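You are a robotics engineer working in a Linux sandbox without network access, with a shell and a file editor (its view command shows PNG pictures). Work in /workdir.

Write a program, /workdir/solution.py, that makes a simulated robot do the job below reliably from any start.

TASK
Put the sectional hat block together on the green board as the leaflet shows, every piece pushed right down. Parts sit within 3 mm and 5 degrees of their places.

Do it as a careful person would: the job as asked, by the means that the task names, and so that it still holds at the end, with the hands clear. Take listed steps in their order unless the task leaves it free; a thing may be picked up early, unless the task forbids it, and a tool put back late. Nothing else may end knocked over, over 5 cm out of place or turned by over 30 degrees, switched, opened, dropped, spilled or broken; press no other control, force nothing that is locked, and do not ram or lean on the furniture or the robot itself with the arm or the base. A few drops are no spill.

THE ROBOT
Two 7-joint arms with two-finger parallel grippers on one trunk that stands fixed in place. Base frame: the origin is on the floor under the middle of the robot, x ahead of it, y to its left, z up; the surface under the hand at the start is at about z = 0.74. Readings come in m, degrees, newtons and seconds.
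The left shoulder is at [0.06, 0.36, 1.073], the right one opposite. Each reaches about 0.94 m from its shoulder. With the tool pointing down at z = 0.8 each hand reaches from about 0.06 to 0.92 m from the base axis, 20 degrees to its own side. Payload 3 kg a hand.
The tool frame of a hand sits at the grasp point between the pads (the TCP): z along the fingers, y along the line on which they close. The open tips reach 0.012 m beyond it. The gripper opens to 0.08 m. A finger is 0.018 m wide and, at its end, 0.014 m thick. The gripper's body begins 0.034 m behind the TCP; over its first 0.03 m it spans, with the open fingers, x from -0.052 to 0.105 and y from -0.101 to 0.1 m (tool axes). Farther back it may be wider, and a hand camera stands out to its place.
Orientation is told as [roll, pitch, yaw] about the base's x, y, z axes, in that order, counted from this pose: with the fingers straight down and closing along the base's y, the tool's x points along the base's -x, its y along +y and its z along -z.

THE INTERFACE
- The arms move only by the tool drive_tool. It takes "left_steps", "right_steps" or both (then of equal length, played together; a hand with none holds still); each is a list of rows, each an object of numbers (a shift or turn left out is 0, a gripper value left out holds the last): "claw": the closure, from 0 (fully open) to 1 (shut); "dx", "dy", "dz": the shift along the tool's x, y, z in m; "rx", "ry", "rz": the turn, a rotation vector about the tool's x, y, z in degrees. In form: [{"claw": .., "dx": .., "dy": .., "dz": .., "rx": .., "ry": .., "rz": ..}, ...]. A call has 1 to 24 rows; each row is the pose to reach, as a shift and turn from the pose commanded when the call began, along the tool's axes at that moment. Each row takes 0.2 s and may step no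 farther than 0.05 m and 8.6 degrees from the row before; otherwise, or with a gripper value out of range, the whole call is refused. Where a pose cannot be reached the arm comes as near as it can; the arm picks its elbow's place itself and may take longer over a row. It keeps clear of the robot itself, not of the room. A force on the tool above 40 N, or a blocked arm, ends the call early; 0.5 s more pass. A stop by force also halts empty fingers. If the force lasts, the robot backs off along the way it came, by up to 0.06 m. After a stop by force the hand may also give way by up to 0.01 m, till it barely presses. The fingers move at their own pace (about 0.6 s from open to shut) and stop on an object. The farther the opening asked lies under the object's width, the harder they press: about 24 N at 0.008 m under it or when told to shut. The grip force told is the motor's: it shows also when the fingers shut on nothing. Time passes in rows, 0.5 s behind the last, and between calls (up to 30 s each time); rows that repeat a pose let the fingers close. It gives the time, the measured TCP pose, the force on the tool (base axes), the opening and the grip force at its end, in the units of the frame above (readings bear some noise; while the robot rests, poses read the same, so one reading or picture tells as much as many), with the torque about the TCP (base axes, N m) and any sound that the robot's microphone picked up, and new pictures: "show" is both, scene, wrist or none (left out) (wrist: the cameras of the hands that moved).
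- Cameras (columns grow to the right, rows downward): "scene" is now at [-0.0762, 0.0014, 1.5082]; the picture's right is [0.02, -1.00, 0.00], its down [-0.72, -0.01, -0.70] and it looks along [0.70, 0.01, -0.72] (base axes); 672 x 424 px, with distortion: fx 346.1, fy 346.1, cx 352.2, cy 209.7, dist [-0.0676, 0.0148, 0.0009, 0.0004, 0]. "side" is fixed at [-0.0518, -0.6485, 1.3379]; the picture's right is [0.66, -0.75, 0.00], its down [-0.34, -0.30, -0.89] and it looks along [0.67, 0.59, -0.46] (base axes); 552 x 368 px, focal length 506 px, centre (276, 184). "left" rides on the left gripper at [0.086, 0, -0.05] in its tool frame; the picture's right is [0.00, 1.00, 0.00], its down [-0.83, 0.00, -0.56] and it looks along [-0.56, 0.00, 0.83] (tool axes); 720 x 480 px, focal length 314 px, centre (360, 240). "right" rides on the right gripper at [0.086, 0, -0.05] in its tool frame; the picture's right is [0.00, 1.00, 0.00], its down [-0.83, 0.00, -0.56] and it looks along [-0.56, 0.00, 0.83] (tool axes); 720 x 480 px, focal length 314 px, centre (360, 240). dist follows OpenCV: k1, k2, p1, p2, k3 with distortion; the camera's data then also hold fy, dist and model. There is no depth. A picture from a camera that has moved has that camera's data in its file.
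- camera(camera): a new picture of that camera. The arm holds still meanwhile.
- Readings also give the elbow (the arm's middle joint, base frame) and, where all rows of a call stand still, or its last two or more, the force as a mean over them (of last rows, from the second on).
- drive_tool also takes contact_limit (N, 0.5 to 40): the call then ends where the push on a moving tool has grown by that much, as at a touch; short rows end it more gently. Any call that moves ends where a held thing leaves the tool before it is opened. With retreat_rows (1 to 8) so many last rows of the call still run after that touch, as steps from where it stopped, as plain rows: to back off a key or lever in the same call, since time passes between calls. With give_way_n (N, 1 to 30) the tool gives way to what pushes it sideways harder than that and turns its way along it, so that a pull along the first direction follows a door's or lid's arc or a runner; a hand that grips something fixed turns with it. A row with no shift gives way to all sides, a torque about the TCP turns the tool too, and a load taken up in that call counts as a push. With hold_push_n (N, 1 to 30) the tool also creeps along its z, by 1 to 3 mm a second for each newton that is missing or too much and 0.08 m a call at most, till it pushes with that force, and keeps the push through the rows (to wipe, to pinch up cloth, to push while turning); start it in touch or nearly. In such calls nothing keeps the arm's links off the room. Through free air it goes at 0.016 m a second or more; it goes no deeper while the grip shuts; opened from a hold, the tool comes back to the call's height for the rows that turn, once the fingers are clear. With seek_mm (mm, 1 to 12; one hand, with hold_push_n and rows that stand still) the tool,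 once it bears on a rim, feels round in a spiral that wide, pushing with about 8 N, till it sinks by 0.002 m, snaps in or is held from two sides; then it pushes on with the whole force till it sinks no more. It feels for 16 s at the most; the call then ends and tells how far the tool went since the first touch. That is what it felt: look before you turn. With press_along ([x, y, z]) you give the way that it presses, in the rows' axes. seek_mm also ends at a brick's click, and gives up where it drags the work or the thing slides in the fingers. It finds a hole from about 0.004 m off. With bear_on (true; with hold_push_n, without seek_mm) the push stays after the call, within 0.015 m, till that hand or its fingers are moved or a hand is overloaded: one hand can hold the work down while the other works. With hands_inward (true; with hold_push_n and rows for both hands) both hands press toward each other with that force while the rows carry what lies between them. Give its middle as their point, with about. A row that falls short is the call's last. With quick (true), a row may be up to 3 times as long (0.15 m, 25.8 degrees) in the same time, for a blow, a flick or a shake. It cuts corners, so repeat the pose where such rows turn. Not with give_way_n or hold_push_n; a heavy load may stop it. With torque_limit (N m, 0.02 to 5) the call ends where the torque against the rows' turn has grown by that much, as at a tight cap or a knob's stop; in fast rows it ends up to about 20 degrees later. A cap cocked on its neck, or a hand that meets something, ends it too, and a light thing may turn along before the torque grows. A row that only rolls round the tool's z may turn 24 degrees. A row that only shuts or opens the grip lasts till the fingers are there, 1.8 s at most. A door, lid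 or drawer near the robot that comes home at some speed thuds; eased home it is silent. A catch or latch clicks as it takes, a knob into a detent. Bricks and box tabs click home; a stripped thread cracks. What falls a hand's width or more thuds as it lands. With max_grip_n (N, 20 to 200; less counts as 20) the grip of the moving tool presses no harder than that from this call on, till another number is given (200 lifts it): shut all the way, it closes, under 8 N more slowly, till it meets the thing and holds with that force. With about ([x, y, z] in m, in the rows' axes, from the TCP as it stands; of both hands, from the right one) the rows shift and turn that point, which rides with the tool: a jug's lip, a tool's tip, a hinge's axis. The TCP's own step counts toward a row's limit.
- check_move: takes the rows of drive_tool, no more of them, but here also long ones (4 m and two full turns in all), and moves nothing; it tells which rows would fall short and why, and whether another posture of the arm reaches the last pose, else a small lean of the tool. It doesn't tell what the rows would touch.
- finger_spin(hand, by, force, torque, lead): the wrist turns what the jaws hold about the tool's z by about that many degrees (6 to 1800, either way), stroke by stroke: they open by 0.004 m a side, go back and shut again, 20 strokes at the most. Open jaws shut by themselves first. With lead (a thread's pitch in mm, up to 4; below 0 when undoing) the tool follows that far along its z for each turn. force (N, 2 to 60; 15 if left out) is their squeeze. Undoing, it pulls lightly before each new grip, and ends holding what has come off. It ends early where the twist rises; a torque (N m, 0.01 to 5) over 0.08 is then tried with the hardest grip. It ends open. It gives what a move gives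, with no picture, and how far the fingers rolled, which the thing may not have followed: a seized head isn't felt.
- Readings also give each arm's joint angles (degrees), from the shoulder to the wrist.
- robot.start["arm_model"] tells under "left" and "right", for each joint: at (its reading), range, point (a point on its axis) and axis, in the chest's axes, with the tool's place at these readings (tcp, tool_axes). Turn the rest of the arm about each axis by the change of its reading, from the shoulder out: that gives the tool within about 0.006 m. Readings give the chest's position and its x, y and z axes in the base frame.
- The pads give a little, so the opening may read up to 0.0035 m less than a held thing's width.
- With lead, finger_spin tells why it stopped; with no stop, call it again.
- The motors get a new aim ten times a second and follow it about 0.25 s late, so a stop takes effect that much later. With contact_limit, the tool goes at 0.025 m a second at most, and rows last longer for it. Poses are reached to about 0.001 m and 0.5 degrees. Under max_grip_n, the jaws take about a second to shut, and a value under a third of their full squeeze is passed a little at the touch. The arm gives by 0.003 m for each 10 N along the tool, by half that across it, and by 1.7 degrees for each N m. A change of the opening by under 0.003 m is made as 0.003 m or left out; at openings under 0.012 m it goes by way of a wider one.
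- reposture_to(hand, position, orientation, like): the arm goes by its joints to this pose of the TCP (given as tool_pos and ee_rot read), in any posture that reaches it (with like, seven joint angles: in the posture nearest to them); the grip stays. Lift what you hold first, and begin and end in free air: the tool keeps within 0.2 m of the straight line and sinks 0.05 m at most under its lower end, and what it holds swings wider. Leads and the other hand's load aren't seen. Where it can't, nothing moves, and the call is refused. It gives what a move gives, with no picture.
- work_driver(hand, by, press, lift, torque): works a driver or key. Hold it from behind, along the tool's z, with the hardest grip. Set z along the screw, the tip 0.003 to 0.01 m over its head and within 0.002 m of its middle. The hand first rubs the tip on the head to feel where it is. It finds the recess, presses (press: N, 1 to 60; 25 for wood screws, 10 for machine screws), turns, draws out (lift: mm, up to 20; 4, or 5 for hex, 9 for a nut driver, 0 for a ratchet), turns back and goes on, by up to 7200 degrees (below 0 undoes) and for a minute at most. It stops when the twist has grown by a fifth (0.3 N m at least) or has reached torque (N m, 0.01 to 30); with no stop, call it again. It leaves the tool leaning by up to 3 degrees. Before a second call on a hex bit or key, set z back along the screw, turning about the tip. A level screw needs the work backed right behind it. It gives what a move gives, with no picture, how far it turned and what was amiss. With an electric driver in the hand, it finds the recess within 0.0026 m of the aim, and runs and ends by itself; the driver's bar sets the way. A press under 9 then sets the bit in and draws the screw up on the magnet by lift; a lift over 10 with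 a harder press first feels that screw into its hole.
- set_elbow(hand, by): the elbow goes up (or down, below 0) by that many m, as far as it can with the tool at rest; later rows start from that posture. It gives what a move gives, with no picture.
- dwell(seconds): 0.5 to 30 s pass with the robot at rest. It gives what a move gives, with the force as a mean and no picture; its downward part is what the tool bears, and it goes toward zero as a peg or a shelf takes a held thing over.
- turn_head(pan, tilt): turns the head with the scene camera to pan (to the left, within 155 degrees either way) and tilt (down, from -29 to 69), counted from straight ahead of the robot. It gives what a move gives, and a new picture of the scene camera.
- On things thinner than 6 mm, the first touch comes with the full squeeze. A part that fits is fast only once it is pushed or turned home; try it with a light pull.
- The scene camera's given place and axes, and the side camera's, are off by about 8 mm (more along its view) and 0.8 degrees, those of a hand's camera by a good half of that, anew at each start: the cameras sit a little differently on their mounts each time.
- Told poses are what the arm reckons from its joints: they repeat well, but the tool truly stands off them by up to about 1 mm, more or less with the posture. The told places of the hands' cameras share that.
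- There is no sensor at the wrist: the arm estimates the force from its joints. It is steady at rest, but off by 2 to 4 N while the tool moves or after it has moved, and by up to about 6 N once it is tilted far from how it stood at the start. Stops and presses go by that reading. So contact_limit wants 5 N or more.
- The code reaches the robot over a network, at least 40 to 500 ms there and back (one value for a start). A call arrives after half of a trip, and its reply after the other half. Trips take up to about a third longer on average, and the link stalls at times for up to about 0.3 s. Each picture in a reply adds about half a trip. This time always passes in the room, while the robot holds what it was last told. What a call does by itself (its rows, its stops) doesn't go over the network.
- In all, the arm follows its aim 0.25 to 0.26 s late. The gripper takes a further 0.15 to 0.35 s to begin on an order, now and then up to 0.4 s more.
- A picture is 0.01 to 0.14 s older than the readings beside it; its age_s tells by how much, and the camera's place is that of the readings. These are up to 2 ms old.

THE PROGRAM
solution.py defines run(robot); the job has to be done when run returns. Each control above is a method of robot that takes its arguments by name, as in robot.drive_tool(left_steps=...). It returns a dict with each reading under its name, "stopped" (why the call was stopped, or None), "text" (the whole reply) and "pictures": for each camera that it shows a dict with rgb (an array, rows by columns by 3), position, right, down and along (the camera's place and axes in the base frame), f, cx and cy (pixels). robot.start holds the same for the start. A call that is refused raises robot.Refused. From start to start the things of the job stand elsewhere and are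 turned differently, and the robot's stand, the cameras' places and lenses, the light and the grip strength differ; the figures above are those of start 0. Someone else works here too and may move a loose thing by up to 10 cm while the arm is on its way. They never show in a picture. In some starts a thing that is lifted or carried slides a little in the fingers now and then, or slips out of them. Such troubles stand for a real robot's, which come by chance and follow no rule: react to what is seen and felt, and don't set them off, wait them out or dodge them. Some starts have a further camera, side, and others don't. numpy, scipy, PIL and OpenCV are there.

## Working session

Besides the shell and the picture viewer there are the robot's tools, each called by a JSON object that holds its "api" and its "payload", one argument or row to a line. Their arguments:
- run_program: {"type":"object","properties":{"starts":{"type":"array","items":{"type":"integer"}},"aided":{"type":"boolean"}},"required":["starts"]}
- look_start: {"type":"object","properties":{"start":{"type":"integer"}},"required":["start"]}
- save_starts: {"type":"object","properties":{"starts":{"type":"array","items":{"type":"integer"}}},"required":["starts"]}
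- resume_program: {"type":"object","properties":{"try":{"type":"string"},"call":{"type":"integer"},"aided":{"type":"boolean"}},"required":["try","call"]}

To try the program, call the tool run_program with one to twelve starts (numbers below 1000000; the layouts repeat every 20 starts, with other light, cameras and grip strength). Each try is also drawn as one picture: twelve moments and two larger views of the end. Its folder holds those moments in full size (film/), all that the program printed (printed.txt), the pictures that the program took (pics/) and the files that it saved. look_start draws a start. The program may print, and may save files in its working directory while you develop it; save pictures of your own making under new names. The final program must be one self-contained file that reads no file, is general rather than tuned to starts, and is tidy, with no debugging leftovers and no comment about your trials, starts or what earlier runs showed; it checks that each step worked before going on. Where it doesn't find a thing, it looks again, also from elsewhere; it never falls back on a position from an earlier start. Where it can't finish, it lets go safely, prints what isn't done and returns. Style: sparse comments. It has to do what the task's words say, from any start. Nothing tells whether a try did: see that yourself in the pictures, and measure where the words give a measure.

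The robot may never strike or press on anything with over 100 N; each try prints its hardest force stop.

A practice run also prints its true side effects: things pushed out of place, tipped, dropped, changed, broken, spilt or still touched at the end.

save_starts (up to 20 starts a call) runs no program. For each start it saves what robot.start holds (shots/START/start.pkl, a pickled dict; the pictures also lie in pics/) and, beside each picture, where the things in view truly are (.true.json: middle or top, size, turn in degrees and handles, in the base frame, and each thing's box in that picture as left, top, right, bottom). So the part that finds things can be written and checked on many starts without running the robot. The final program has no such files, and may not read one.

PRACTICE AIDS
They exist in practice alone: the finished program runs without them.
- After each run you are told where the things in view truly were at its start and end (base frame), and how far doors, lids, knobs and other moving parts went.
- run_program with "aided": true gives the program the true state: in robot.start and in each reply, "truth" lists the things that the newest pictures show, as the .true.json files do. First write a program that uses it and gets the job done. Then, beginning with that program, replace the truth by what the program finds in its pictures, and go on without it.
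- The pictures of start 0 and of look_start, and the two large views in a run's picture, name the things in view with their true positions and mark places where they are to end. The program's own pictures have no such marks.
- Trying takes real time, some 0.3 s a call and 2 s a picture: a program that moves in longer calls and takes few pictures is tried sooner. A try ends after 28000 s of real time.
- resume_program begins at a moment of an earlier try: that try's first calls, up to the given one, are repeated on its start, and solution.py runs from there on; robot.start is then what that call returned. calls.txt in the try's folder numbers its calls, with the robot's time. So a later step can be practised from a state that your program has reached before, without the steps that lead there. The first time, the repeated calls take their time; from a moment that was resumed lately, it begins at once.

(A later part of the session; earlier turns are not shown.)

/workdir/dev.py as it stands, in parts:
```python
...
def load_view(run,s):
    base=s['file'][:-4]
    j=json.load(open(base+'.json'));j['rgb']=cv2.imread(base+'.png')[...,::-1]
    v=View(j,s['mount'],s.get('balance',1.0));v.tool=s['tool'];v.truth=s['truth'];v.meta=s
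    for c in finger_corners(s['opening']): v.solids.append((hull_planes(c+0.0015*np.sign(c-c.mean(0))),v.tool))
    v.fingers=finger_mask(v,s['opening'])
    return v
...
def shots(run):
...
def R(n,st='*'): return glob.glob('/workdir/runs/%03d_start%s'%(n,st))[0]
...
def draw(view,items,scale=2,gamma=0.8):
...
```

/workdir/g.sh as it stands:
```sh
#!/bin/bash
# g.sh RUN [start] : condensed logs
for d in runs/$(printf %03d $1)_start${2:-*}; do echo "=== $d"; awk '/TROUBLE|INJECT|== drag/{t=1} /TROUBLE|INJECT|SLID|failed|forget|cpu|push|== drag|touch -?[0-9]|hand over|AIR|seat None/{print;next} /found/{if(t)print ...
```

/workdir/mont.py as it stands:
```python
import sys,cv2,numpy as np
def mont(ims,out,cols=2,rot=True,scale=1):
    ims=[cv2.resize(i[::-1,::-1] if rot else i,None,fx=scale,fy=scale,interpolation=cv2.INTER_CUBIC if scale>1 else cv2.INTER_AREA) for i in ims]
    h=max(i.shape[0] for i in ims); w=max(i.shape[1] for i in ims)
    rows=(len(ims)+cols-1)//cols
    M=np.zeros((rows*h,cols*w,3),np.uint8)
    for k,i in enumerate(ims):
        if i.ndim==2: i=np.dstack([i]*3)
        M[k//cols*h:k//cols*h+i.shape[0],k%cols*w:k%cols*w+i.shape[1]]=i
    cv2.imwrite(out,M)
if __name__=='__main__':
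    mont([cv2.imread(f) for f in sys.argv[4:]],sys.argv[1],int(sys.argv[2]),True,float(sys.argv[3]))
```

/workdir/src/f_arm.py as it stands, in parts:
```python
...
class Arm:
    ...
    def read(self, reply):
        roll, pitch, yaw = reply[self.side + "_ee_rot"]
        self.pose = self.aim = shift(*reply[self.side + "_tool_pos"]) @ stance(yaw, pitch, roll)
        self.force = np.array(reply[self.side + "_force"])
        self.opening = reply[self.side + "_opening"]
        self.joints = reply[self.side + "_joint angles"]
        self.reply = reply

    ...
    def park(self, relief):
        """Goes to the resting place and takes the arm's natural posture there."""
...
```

```bash
cd /workdir; W=150 ./g.sh 26
```

```text
=== runs/026_start0
[89] INJECT long brim (775.6 35.1 798.0) yaw 4.5 tilt -0.0 0.0
[92] TROUBLE the long brim slipped 
[103]   found long brim (765.5 81.1 773.2) yaw 0.4 tilt -6.0 -16.2 0.73 d [1.1, -0.7, -0.4] yaw 0.4 tilt 17/17.3
[146] INJECT short brim (577.2 467.1 760.1) yaw 95.4 tilt -0.0 0.0
[149] TROUBLE the short brim slipped 
[160]   found short brim (623.7 468.6 739.7) yaw 94.7 tilt -0.0 -0.0 0.7 d [0.7, -1.4, -0.3] yaw -0.3 tilt 0/0.0
[241] INJECT end (634.2 -127.5 802.1) yaw -89.9 tilt -0.0 -0.0
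[244] TROUBLE the end slipped 
[254]   found end (618.9 -154.5 740.3) yaw -90.0 tilt -0.0 -0.0 0.72 d [-1.1, -0.5, 0.8] yaw -0.0 tilt 0/0.0
[349] INJECT side (647.7 19.9 819.8) yaw -179.9 tilt 0.0 0.0
[352] TROUBLE the side slipped 
[385]   found side (696.3 20.0 833.9) yaw 176.1 tilt -8.7 132.9 0.48 d [-3.0, -0.9, 5.3] yaw -3.9 tilt 51/133.2
[385] == drag side left [-0.1  0.   0. ] 0.0 from (696.3 20.0 833.9) yaw 176.1 tilt -8.7 132.9
[388]   touch -12.7 F [0.1, -1.0, 5.9] open 0.0 t 696
[400]   found side (646.6 18.9 758.4) yaw 179.9 tilt 0.7 -0.3 0.47 d [0.8, -0.6, 0.9] yaw -1.1 tilt 0/0.7
[422] INJECT wedge (513.6 20.0 783.2) yaw 0.1 tilt 0.0 -0.0
[425] TROUBLE the wedge slipped 
[438]   found wedge (500.9 0.3 739.6) yaw 178.7 tilt -0.0 0.0 0.72 d [0.9, -0.7, -0.0] yaw -0.3 tilt 0/0.0
[523] cpu 108.52518779799999 seated 11
=== runs/026_start1
[88] INJECT long brim (635.2 40.9 798.0) yaw 12.7 tilt -0.0 -0.0
[91] TROUBLE the long brim slipped 
[107]   found long brim (505.5 -30.7 757.3) yaw -179.6 tilt 0.5 -0.6 0.76 d [-1.3, -0.5, -0.7] yaw 0.4 tilt 0/0.8
[145] TROUBLE the long brim did not go down
[162]   found long brim (352.5 -28.5 739.8) yaw -149.9 tilt -0.0 -0.0 0.87 d [0.5, 0.5, -0.2] yaw 0.1 tilt 0/0.0
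[203] TROUBLE the long brim did not go down
[228]   found long brim (353.8 -30.2 739.5) yaw -149.5 tilt -0.0 -0.0 0.88 d [0.8, -0.2, -0.5] yaw -0.5 tilt 0/0.0
[267] TROUBLE the long brim did not go down
[293]   found long brim (353.5 -30.4 739.7) yaw -150.0 tilt -0.0 -0.0 0.87 d [0.5, -0.4, -0.3] yaw -0.0 tilt 0/0.0
[333] TROUBLE the long brim did not go down
[355]   found long brim (353.4 -28.9 739.7) yaw -150.0 tilt -0.0 -0.0 0.89 d [0.4, 0.1, -0.3] yaw 0.0 tilt 0/0.0
[376]   held [-0.1, -0.0, -0.3, 0.5, 2.6, -0.2] 0.62 [-0.1, 0.0, -0.3, 0.7, 2.7, -0.3] 0.74 SLID
[397] TROUBLE the long brim did not go down
[420]   found long brim (353.6 -29.8 739.7) yaw -149.8 tilt -0.0 -0.0 0.87 d [0.6, 0.2, -0.3] yaw -0.8 tilt 0/0.0
[460] TROUBLE the long brim did not go down
[484]   found long brim (353.2 -29.8 739.9) yaw -149.7 tilt 0.0 0.0 0.87 d [0.2, 0.2, -0.1] yaw -0.7 tilt 0/0.0
[525] TROUBLE the long brim did not go down
[549]   found long brim (353.9 -29.3 739.7) yaw -150.1 tilt -0.0 -0.0 0.88 d [-0.1, -0.3, -0.3] yaw -0.1 tilt 0/0.0
[589] TROUBLE the long brim did not go down
[612]   found long brim (353.8 -29.4 739.7) yaw -150.3 tilt -0.0 -0.0 0.89 d [-0.2, -0.4, -0.3] yaw -0.3 tilt 0/0.0
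[653] TROUBLE the long brim did not go down
[676]   found long brim (353.7 -29.5 739.7) yaw -150.1 tilt -0.0 -0.0 0.89 d [-0.3, 0.5, -0.3] yaw -0.1 tilt 0/0.0
[715] TROUBLE the long brim did not go down
[737]   found long brim (353.6 -29.2 739.7) yaw -149.6 tilt -0.0 -0.0 0.89 d [0.6, -0.2, -0.3] yaw -0.6 tilt 0/0.0
[780] TROUBLE the long brim did not go down
[804]   found long brim (351.8 -31.0 739.6) yaw -150.4 tilt -0.0 -0.0 0.86 d [-0.2, -0.0, -0.4] yaw -0.4 tilt 0/0.0
[844] TROUBLE the long brim did not go down
[844] cpu 102.13978415499999 seated 1
=== runs/026_start18
[80] TROUBLE the long brim is no longer in its place
[94]   found long brim (483.5 355.1 739.6) yaw 88.8 tilt -0.0 0.0 0.88 d [-0.5, 1.1, -0.4] yaw -0.2 tilt 0/0.0
[107] INJECT long brim (728.2 20.4 795.9) yaw -0.2 tilt 0.0 0.0
[110] TROUBLE the long brim slipped 
[122]   found long brim (708.8 35.3 770.1) yaw -0.1 tilt 0.4 -23.3 0.8 d [0.1, 0.2, -0.9] yaw -0.1 tilt 24/23.3
[185] INJECT short brim (524.1 -81.2 802.0) yaw -90.2 tilt 0.0 0.0
[188] TROUBLE the short brim slipped 
[202]   found short brim (486.8 -63.2 752.0) yaw -112.6 tilt 9.3 3.8 0.73 d [0.7, 0.8, -0.2] yaw -0.6 tilt 10/10.0
[271] INJECT end (560.3 -169.8 784.0) yaw -90.2 tilt -0.0 0.0
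[274] TROUBLE the end slipped 
[286]   found end (557.2 -191.7 740.2) yaw -83.6 tilt 0.0 0.0 0.92 d [1.2, 1.3, 0.7] yaw 0.4 tilt 0/0.0
[327] INJECT side (653.3 -35.5 853.0) yaw 0.1 tilt 0.0 0.0
[330] TROUBLE the side slipped 
[353]   found side (451.3 -126.2 767.0) yaw 147.9 tilt 0.0 -94.6 0.86 d [-1.0, 1.0, -1.0] yaw -0.1 tilt 95/94.6
[353] == side seat None right cost 12.9 G [9, 0, 37] ax 1 tool [148, -35, 0] skew 0  from (451.3 -126.2 767.0) yaw 147.9 tilt 0.0 -94.6
[440] INJECT wedge (666.7 -135.5 825.7) yaw 170.6 tilt -0.0 -0.1
[443] TROUBLE the wedge slipped 
[455]   found wedge (672.1 -157.3 739.9) yaw 169.7 tilt 0.0 0.0 0.76 d [0.1, 0.7, 0.3] yaw -0.3 tilt 0/0.0
[496] INJECT sizing slip (604.5 -18.5 853.0) yaw 90.1 tilt -0.0 -0.0
[499] TROUBLE the sizing slip slipped 
[510]   found sizing slip (511.7 -58.6 770.3) yaw 82.2 tilt -36.7 81.8 0.7 d [1.1, 1.4, -0.5] yaw 66.2 tilt 90/89.7
[510] == sizing slip seat 90 left cost 38.7 G [-10, 0, 37] ax 2 tool [16, -6, 0] skew 0 AIR (398.1 43.8 830.0) yaw -110.3 tilt -9.3 43.4 from (511.7 -
[528]   hand over 8.0 gap 9.4 [-17.   8.  44.]
[590] cpu 80.530180253 seated 11
=== runs/026_start3
[64] INJECT long brim (600.0 20.5 797.9) yaw 179.8 tilt 0.0 0.0
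[67] TROUBLE the long brim slipped 
[78]   found long brim (576.4 22.3 757.2) yaw -179.9 tilt 0.0 -0.5 0.8 d [-0.5, 0.3, -0.8] yaw 0.1 tilt 0/0.5
[140] INJECT short brim (625.8 160.4 797.3) yaw 89.8 tilt 0.0 -0.0
[143] TROUBLE the short brim slipped 
[154]   found short brim (598.4 180.3 750.4) yaw 97.5 tilt 2.4 19.0 0.73 d [0.4, 0.2, -0.3] yaw -0.5 tilt 19/19.2
[245] INJECT end (615.6 68.5 801.9) yaw 90.3 tilt 0.0 -0.0
[248] TROUBLE the end slipped 
[261]   found end (548.6 88.9 769.0) yaw 161.8 tilt 8.1 89.6 0.83 d [0.2, -0.2, 0.0] yaw -85.2 tilt 90/90.0
[261] == end seat 90 left cost 44.9 G [-19, -30, 37] ax 2 tool [67, 29, 0] skew 0 AIR (442.7 22.8 828.1) yaw -107.2 tilt 0.0 45.0 from (548.6 88.9 769
[276]   hand over 8.6 gap 3.4 [ 0. 17. 48.]
[347] INJECT side (649.0 19.3 807.8) yaw -179.7 tilt 0.0 0.0
[350] TROUBLE the side slipped 
[364]   found side (650.2 27.1 770.6) yaw 179.3 tilt 0.1 -28.5 0.6 d [1.1, -0.1, -0.4] yaw -0.7 tilt 28/28.5
[364] == drag side left [-0.097 -0.026  0.   ] 0.0 from (650.2 27.1 770.6) yaw 179.3 tilt 0.1 -28.5
[367]   touch 0.1 F [-2.7, 0.3, 1.2] open 0.0 t 705
[489] TROUBLE a side is nowhere to be seen
[614] TROUBLE a side is nowhere to be seen
[736] TROUBLE a side is nowhere to be seen
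[736] cpu 302.734203724 seated 7
=== runs/026_start7
[64] INJECT long brim (599.2 19.1 797.8) yaw 179.6 tilt -0.0 0.0
[67] TROUBLE the long brim slipped 
[78]   found long brim (561.3 17.2 754.5) yaw 179.8 tilt 0.3 29.3 0.69 d [-0.6, -0.7, -1.1] yaw -0.2 tilt 30/29.3
[146] INJECT short brim (488.7 356.0 760.3) yaw 102.4 tilt -0.1 -0.2
[149] TROUBLE the short brim slipped 
[160]   found short brim (500.2 393.1 739.6) yaw 105.5 tilt -0.0 -0.0 0.75 d [0.2, -0.9, -0.4] yaw -0.5 tilt 0/0.0
[227] INJECT end (491.6 -47.1 801.8) yaw -120.8 tilt 0.0 0.0
[230] TROUBLE the end slipped 
[243]   found end (489.1 -51.6 740.0) yaw -131.8 tilt 0.0 -0.1 0.74 d [0.2, -0.6, 0.5] yaw 0.2 tilt 0/0.1
[313] INJECT side (644.0 16.8 852.8) yaw -179.7 tilt -0.0 0.0
[316] TROUBLE the side slipped 
[328]   found side (456.0 -77.0 762.9) yaw -27.8 tilt -90.0 -0.0 0.81 d [-1.5, 0.2, -0.1] yaw -179.8 tilt 90/90.0
[328] == side seat None left cost 12.4 G [2, -8, 52] ax 0 tool [-118, -30, 0] skew 0  from (456.0 -77.0 762.9) yaw -27.8 tilt -90.0 -0.0
[437]   held [0.0, -0.0, 0.2, 0.1, -0.2, -0.2] 0.71 [1.1, -0.0, -0.4, 0.1, -2.1, -0.2] 0.81 SLID
[442]   held [-0.5, 0.1, 0.1, 0.8, -1.1, -0.1] 0.65 [7.4, 0.1, 0.4, -0.1, -3.1, -0.0] 0.73 SLID
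[449]   held [-0.6, -0.0, 0.3, -0.1, -1.9, 0.0] 0.74 [-5.8, -0.1, -3.1, 0.5, -5.2, 0.2] 0.82 SLID
[451]   held [0.3, -0.0, 0.1, 0.1, 0.3, -0.0] 0.47 [-0.1, -0.0, 0.8, 0.3, 1.0, 0.1] 0.78 SLID
[456]   held [-0.3, -0.0, 0.4, 0.6, -1.5, 0.1] 0.73 [-0.4, 0.1, 1.7, 0.0, -2.3, -0.0] 0.92 SLID
[462] TROUBLE the sizing slip did not go down
[484]   found sizing slip (470.7 17.5 740.0) yaw -0.7 tilt 0.0 -0.0 0.66 d [-0.3, -0.5, 0.5] yaw -0.7 tilt 0/0.0
[527] INJECT sizing slip (545.3 -6.7 844.4) yaw -16.9 tilt -0.0 -0.6
[530] TROUBLE the sizing slip slipped 
[542]   found sizing slip (503.7 -13.7 742.5) yaw 5.3 tilt -2.0 74.4 0.52 d [-0.5, -0.4, -0.5] yaw 5.3 tilt 74/74.4
[542] == drag sizing slip left [-0.  -0.1  0. ] 0.2 from (503.7 -13.7 742.5) yaw 5.3 tilt -2.0 74.4
[547]   touch -2.0 F [-1.2, 1.6, 1.3] open 0.0 t 1100
[562]   found sizing slip (502.5 -102.1 739.2) yaw 0.5 tilt 0.3 68.9 0.56 d [-0.5, -0.0, 0.8] yaw 0.5 tilt 73/68.9
[562] == drag sizing slip left [-0.026 -0.015  0.   ] 0.0 from (502.5 -102.1 739.2) yaw 0.5 tilt 0.3 68.9
[567]   touch -4.5 F [-1.8, -1.9, 2.4] open 0.0 t 1157
[583]   found sizing slip (491.4 -105.8 742.9) yaw -0.1 tilt -0.0 90.0 0.81 d [-0.1, 0.1, -0.1] yaw -19.1 tilt 90/90.0
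[583] == sizing slip seat -90 right cost 51.9 G [-10, -30, 37] ax 2 tool [90, 0, 0] skew 0 AIR (414.1 -36.3 826.5) yaw 87.5 tilt 4.7 45.1 from (491.4 
[597]   hand over 11.0 gap 4.5 [-184.   -4.   45.]
[624]   held [-0.0, 0.0, 0.1, -0.2, -0.6, -0.4] 0.66 [-7.1, -0.3, 3.2, 0.2, 4.1, 0.1] 0.83 SLID
[648]   push 13.7 F [-8.0, 1.5, 25.4] open 0.0 t 1325
[652] TROUBLE the sizing slip is not down in its place
[666]   found sizing slip (678.4 -6.3 769.9) yaw -89.7 tilt -10.6 -0.6 0.68 d [-0.7, 0.1, -1.3] yaw 0.3 tilt 11/10.6
[695] cpu 105.356678135 seated 11
=== runs/026_start8
[61] INJECT long brim (518.5 217.9 780.8) yaw 90.3 tilt -0.2 -0.2
[64] TROUBLE the long brim slipped 
[79]   found long brim (565.0 217.5 739.3) yaw 90.3 tilt 0.0 -0.0 0.83 d [0.0, 0.5, -0.7] yaw 0.3 tilt 0/0.0
[149] INJECT short brim (592.2 129.5 799.9) yaw 89.9 tilt 0.0 0.0
[152] TROUBLE the short brim slipped 
[163]   found short brim (595.5 267.9 739.4) yaw -98.3 tilt -0.0 0.0 0.83 d [0.5, -0.1, -0.6] yaw -0.3 tilt 180/0.0
[238] INJECT end (497.8 -186.9 760.2) yaw 115.8 tilt 0.0 -0.3
[241] TROUBLE the end slipped 
[252]   found end (516.7 -180.7 740.0) yaw 96.3 tilt 0.0 -0.0 0.82 d [-0.3, -0.7, 0.5] yaw -0.7 tilt 0/0.0
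[317] INJECT side (634.7 -45.6 852.9) yaw -0.6 tilt -0.0 -0.0
[320] TROUBLE the side slipped 
[330]   forget side (680.4 -205.8 740.0) yaw -11.1 tilt 0.0 0.0
[330]   found side (735.2 -171.8 763.2) yaw -88.1 tilt 90.0 0.0 0.54 d [-1.3, -1.0, -1.9] yaw -178.1 tilt 93/90.0
[353]   found side (679.0 -243.6 739.8) yaw 44.5 tilt 0.0 0.0 0.7 d [-2.0, -1.6, 0.3] yaw -0.5 tilt 0/0.0
[353] == drag side right [-0.1  0.   0. ] 0.4 from (735.2 -171.8 763.2) yaw -88.1 tilt 90.0 0.0
[356]   touch 1.9 F [0.0, -1.2, 2.3] open 0.0 t 657
[369]   found side (697.8 -156.8 762.7) yaw -81.1 tilt 90.0 0.0 0.72 d [-0.3, 0.4, -0.3] yaw -158.1 tilt 90/90.0
[369] == drag side right [-0.087 -0.05   0.   ] 0.0 from (697.8 -156.8 762.7) yaw -81.1 tilt 90.0 0.0
[372]   touch 0.7 F [0.8, 0.4, 1.3] open 0.0 t 705
[385]   found side (681.8 -163.4 762.9) yaw -82.1 tilt 90.0 -0.0 0.71 d [-0.4, -0.6, -0.1] yaw -159.1 tilt 90/90.0
[385] == side seat None left cost 18.0 G [2, 8, 62] ax 0 tool [-172, 42, 0] skew 3  from (681.8 -163.4 762.9) yaw -82.1 tilt 90.0 -0.0
[416] cpu 104.74887492500001 seated 6
  File "solution.py", line 1673, in run
    JOB.append(Job(Proxy(robot)));JOB[0].build()
                                  ~~~~~~~~~~~~^^
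  File "solution.py", line 1596, in build
    self.advance(shape)
    ~~~~~~~~~~~~^^^^^^^
  File "solution.py", line 1561, in advance
    self.pick(plan)
```

```bash
cd /workdir
sed -n '/^\[42[0-9]\] ==/,/^\[462\]/p' runs/026_start7/log.txt | grep -v -E "stop:|board" | cut -c1-170; echo; sed -n '/^\[597\]/,/^\[652\]/p' runs/026_start7/log.txt | grep -v -E "stop:|board|short" | cut -c1-170; echo; sed -n '/^\[353\] ==/,$p' runs/026_start8/log.txt | grep -v -E "stop:|board|short" | cut -c1-170; tail -5 runs/026_start8/joints.txt
```

```text
[423] == sizing slip seat 90 right cost 3.6 G [0, 0, 76] ax 0 tool [29, 0, 0] skew 0  from (591.2 -373.9 745.3) yaw -61.1 tilt 0.0 -0.0
[426]   pre [-0.5, -1.0, -0.0, -0.0, 0.0, -0.0] 0.83
[428]   pre [-0.4, -0.7, -0.1, -0.0, 0.0, 0.0] 0.84
[433]   shut [0.1, -0.0, -0.4, 0.1, 0.2, 0.0] 0.84 0.0051
[437]   held [0.0, -0.0, 0.2, 0.1, -0.2, -0.2] 0.71 [1.1, -0.0, -0.4, 0.1, -2.1, -0.2] 0.81 SLID
[437]     truth d [-0.0, 0.7, 0.5] yaw 0.4 tilt 0/2.1
[440]   down early 12.8 [0.1, -0.4, 74.3, 0.2, -0.4, -0.2] F [0.2, -1.8, -0.5] open 5.1 t 879
[442]   held [-0.5, 0.1, 0.1, 0.8, -1.1, -0.1] 0.65 [7.4, 0.1, 0.4, -0.1, -3.1, -0.0] 0.73 SLID
[442]     truth d [6.9, -0.4, -0.6] yaw 0.4 tilt 1/3.3
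[444]   held [-0.4, 0.0, -0.2, -0.0, -0.2, -0.1] 0.68 [-7.7, 0.1, 0.5, 1.1, 1.6, 0.0] 0.76 
[444]     truth d [5.9, -0.9, 0.5] yaw 0.4 tilt 3/0.3
[447]   down early 13.6 [0.7, -2.3, 74.5, -0.1, -1.6, -0.3] F [0.5, -2.9, -1.1] open 5.3 t 891
[449]   held [-0.6, -0.0, 0.3, -0.1, -1.9, 0.0] 0.74 [-5.8, -0.1, -3.1, 0.5, -5.2, 0.2] 0.82 SLID
[449]     truth d [-1.3, -0.3, 2.5] yaw -0.1 tilt 3/5.6
[451]   held [0.3, -0.0, 0.1, 0.1, 0.3, -0.0] 0.47 [-0.1, -0.0, 0.8, 0.3, 1.0, 0.1] 0.78 SLID
[451]     truth d [-0.3, 0.3, 1.0] yaw 0.5 tilt 5/1.0
[454]   down early 15.5 [2.1, -1.4, 75.6, -0.2, -2.4, -0.3] F [0.6, -3.1, 0.8] open 5.3 t 903
[456]   held [-0.3, -0.0, 0.4, 0.6, -1.5, 0.1] 0.73 [-0.4, 0.1, 1.7, 0.0, -2.3, -0.0] 0.92 SLID
[456]     truth d [0.4, -0.1, -0.3] yaw 0.0 tilt 3/3.2
[458]   held [-0.0, -0.0, -0.0, 0.1, 0.4, -0.0] 0.89 [-0.9, 0.0, 1.1, -0.0, 2.3, -0.1] 0.92 
[458]     truth d [0.6, -0.1, -0.7] yaw 0.6 tilt 2/0.6
[461]   down early 14.0 [-0.3, -1.2, 74.0, -0.1, -0.6, -0.1] F [0.5, -3.2, -1.2] open 5.3 t 913
[462] TROUBLE the sizing slip did not go down

[597]   held [-0.2, -0.0, 0.1, -0.0, -0.0, -0.0] 0.55 [-0.3, -0.0, 0.2, -0.1, -0.0, -0.0] 0.56 
[597]     truth d [-0.0, 0.7, -0.5] yaw -2.6 tilt 45/45.4
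[597]   hand over 11.0 gap 4.5 [-184.   -4.   45.]
[605]   pre [-0.3, 0.4, -0.9, 0.2, 0.0, -0.4] 0.83
[610]   shut [1.1, -0.0, 0.0, -0.0, -0.2, -0.9] 0.46 0.0051
[624]   held [-0.0, 0.0, 0.1, -0.2, -0.6, -0.4] 0.66 [-7.1, -0.3, 3.2, 0.2, 4.1, 0.1] 0.83 SLID
[624]     truth d [-4.8, 1.8, 0.0] yaw -1.3 tilt 45/44.9
[632]   held [0.1, 0.1, -0.0, -0.0, 0.1, -0.0] 0.89 [-0.5, 0.1, 0.4, -0.0, 0.4, -0.0] 0.91 
[632]     truth d [3.4, -1.0, 0.7] yaw -0.2 tilt 4/0.2
[635]   down early 10.5 [-1.3, 1.7, 71.5, 0.3, 0.1, 0.0] F [-0.9, -0.5, 0.1] open 5.3 t 1300
[637]   held [0.0, -0.0, 0.0, 0.3, 0.5, -0.5] 0.75 [1.5, -0.0, -0.6, 0.2, -0.3, -0.6] 0.75 
[637]     truth d [5.4, -2.1, -2.4] yaw -0.8 tilt 1/0.7
[641]   down early 10.7 [-0.3, 1.4, 11.7, -0.5, 0.1, 0.1] F [1.5, -0.9, 5.1] open 5.3 t 1313
[647]   press 14.2 F [0.0, -0.3, 0.5] open 0.0 t 1322
[648]   push 13.7 F [-8.0, 1.5, 25.4] open 0.0 t 1325
[652]   inspect [-0.7, -1.4, 0.0, 0.0, 0.0, 0.1] 0.68

[353] == drag crown side piece right [-0.1  0.   0. ] 0.4 from (735.2 -171.8 763.2) yaw -88.1 tilt 90.0 0.0
[356]   touch 1.9 F [0.0, -1.2, 2.3] open 0.0 t 657
[357]   dragged [95.7, 26.5, -11.2, 0.2, -0.3, 0.0] F [1.1, 0.1, 7.2] open 0.0 t 662
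[369]   found crown side piece (697.8 -156.8 762.7) yaw -81.1 tilt 90.0 0.0 0.72 d [-0.3, 0.4, -0.3] yaw -158.1 tilt 90/90.0
[369] == drag crown side piece right [-0.087 -0.05   0.   ] 0.0 from (697.8 -156.8 762.7) yaw -81.1 tilt 90.0 0.0
[372]   touch 0.7 F [0.8, 0.4, 1.3] open 0.0 t 705
[373]   dragged [86.1, 50.0, 7.3, -0.0, -0.1, -0.0] F [0.7, -0.3, 0.6] open 0.0 t 711
[385]   found crown side piece (681.8 -163.4 762.9) yaw -82.1 tilt 90.0 -0.0 0.71 d [-0.4, -0.6, -0.1] yaw -159.1 tilt 90/90.0
[385] == crown side piece seat None left cost 18.0 G [2, 8, 62] ax 0 tool [-172, 42, 0] skew 3  from (681.8 -163.4 762.9) yaw -82.1 tilt 90.0 -0.0
[391]   pre [-1.3, 0.1, -0.0, -0.0, 0.7, -0.0] 0.73
[393]   pre [-1.4, 0.1, -0.2, -0.0, 0.5, -0.0] 0.77
[398]   shut [-6.1, 1.2, -0.7, -0.4, 3.1, -9.8] 0.6 0.0513
[404]   held [0.2, 0.3, 0.6, -0.1, -0.5, -0.4] 0.6 [0.3, 0.4, 0.7, -0.7, -0.8, -1.1] 0.65 
[404]     truth d [-1.4, -1.0, -0.3] yaw -4.6 tilt 0/0.5
[408] == crown side piece seat 180 right cost 0.0 G [2, 0, 52] ax 0 tool [-30, 0, 0] skew 0  from (369.8 -138.2 740.0) yaw 60.0 tilt 0.0 0.0
[416] cpu 104.74887492500001 seated 6
411 set_e l [361, 175, 930] [-2, -24, -12] [98, -12, -46, 156, 118, -25, -86] el [120, 363, 1394]
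412 drive l [360, 308, 967] [-1, -14, -7] [47, -16, -31, 148, 163, -33, -158] el [78, 402, 1396]
413 drive l [360, 312, 966] [-1, -14, -7] [47, -16, -31, 148, 163, -33, -158] el [77, 404, 1396]
414 drive l [360, 315, 966] [-1, -14, -6] [47, -16, -32, 148, 163, -33, -158] el [77, 405, 1396]
415 drive l [360, 317, 966] [-1, -14, -6] [46, -16, -32, 149, 163, -33, -158] el [76, 406, 1396]
```

```bash
cd /workdir; sed -n '/^\[39[0-9]\] ==/,/^\[423\]/p' runs/026_start7/log.txt | grep -v -E "board|short" | cut -c1-150; grep -E "^\[(440|447|454|461|635)\].*stop" runs/026_start7/log.txt | cut -c1-60; python - <<'E'
exec(open('dev.py').read())
S=shots(R(26,'7'));ims=[]
for c in (437,456,632):
    s=[s for s in S if s['call']==c][0];v=load_view(0,s)
    ims.append(draw(v,[],1.5)[:,240:840][::-1,::-1]);print([(t['centre'],t['yaw']) for t in v.truth if t['name'] in('crown wedge','crown end piece')])
cv2.imwrite('tmp/m.png',np.hstack(ims))
E
```

```text
[399] == crown wedge seat 0 right cost 4.3 G [0, 0, 74] ax 1 tool [0, 6, 0] skew 0  from (782.3 -241.4 739.9) yaw 0.3 tilt -0.0 -0.0
[402]   pre [1.2, -0.6, -0.1, 0.0, 0.0, -0.0] 0.91
[404]   pre [1.2, -0.6, -0.6, 0.0, 0.0, -0.1] 0.92
[409]   shut [0.1, -0.5, 0.0, 0.1, 0.1, 0.0] 0.81 0.0453
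[412]   held [-0.0, 0.0, 0.0, -0.0, 0.0, -0.1] 0.8 [-0.1, 0.0, 0.0, -0.0, 0.1, -0.1] 0.8 
[412]     truth d [0.8, 0.1, -1.0] yaw 0.2 tilt 0/0.1
[414]   down early 15.0 [0.1, -0.3, 15.0, 0.0, 0.1, 0.3] F [-1.6, -2.4, -0.5] open 45.3 t 832
[420]   press 0.4 F [-1.9, -3.6, 4.8] open 0.0 t 841
[423]   inspect [-0.4, -0.2, -0.0, -0.0, -0.0, 0.5] 0.66
[440]    stop: stopped in row 15 (right hand): the force on 
[447]    stop: stopped in row 14 (right hand): the force on 
[454]    stop: stopped in row 14 (right hand): the force on 
[461]    stop: stopped in row 15 (right hand): the force on 
[635]    stop: stopped in row 15 (left hand): the force on t
[([0.692, -0.039, 0.795], -90.0), ([0.692, 0.078, 0.795], 90.0), ([0.692, 0.02, 0.795], -90.0)]
[([0.692, -0.039, 0.795], -90.0), ([0.692, 0.079, 0.795], 90.0), ([0.692, 0.02, 0.795], -90.0)]
[([0.692, -0.039, 0.795], -90.0), ([0.692, 0.079, 0.795], 90.0), ([0.692, 0.019, 0.795], -90.0)]
```

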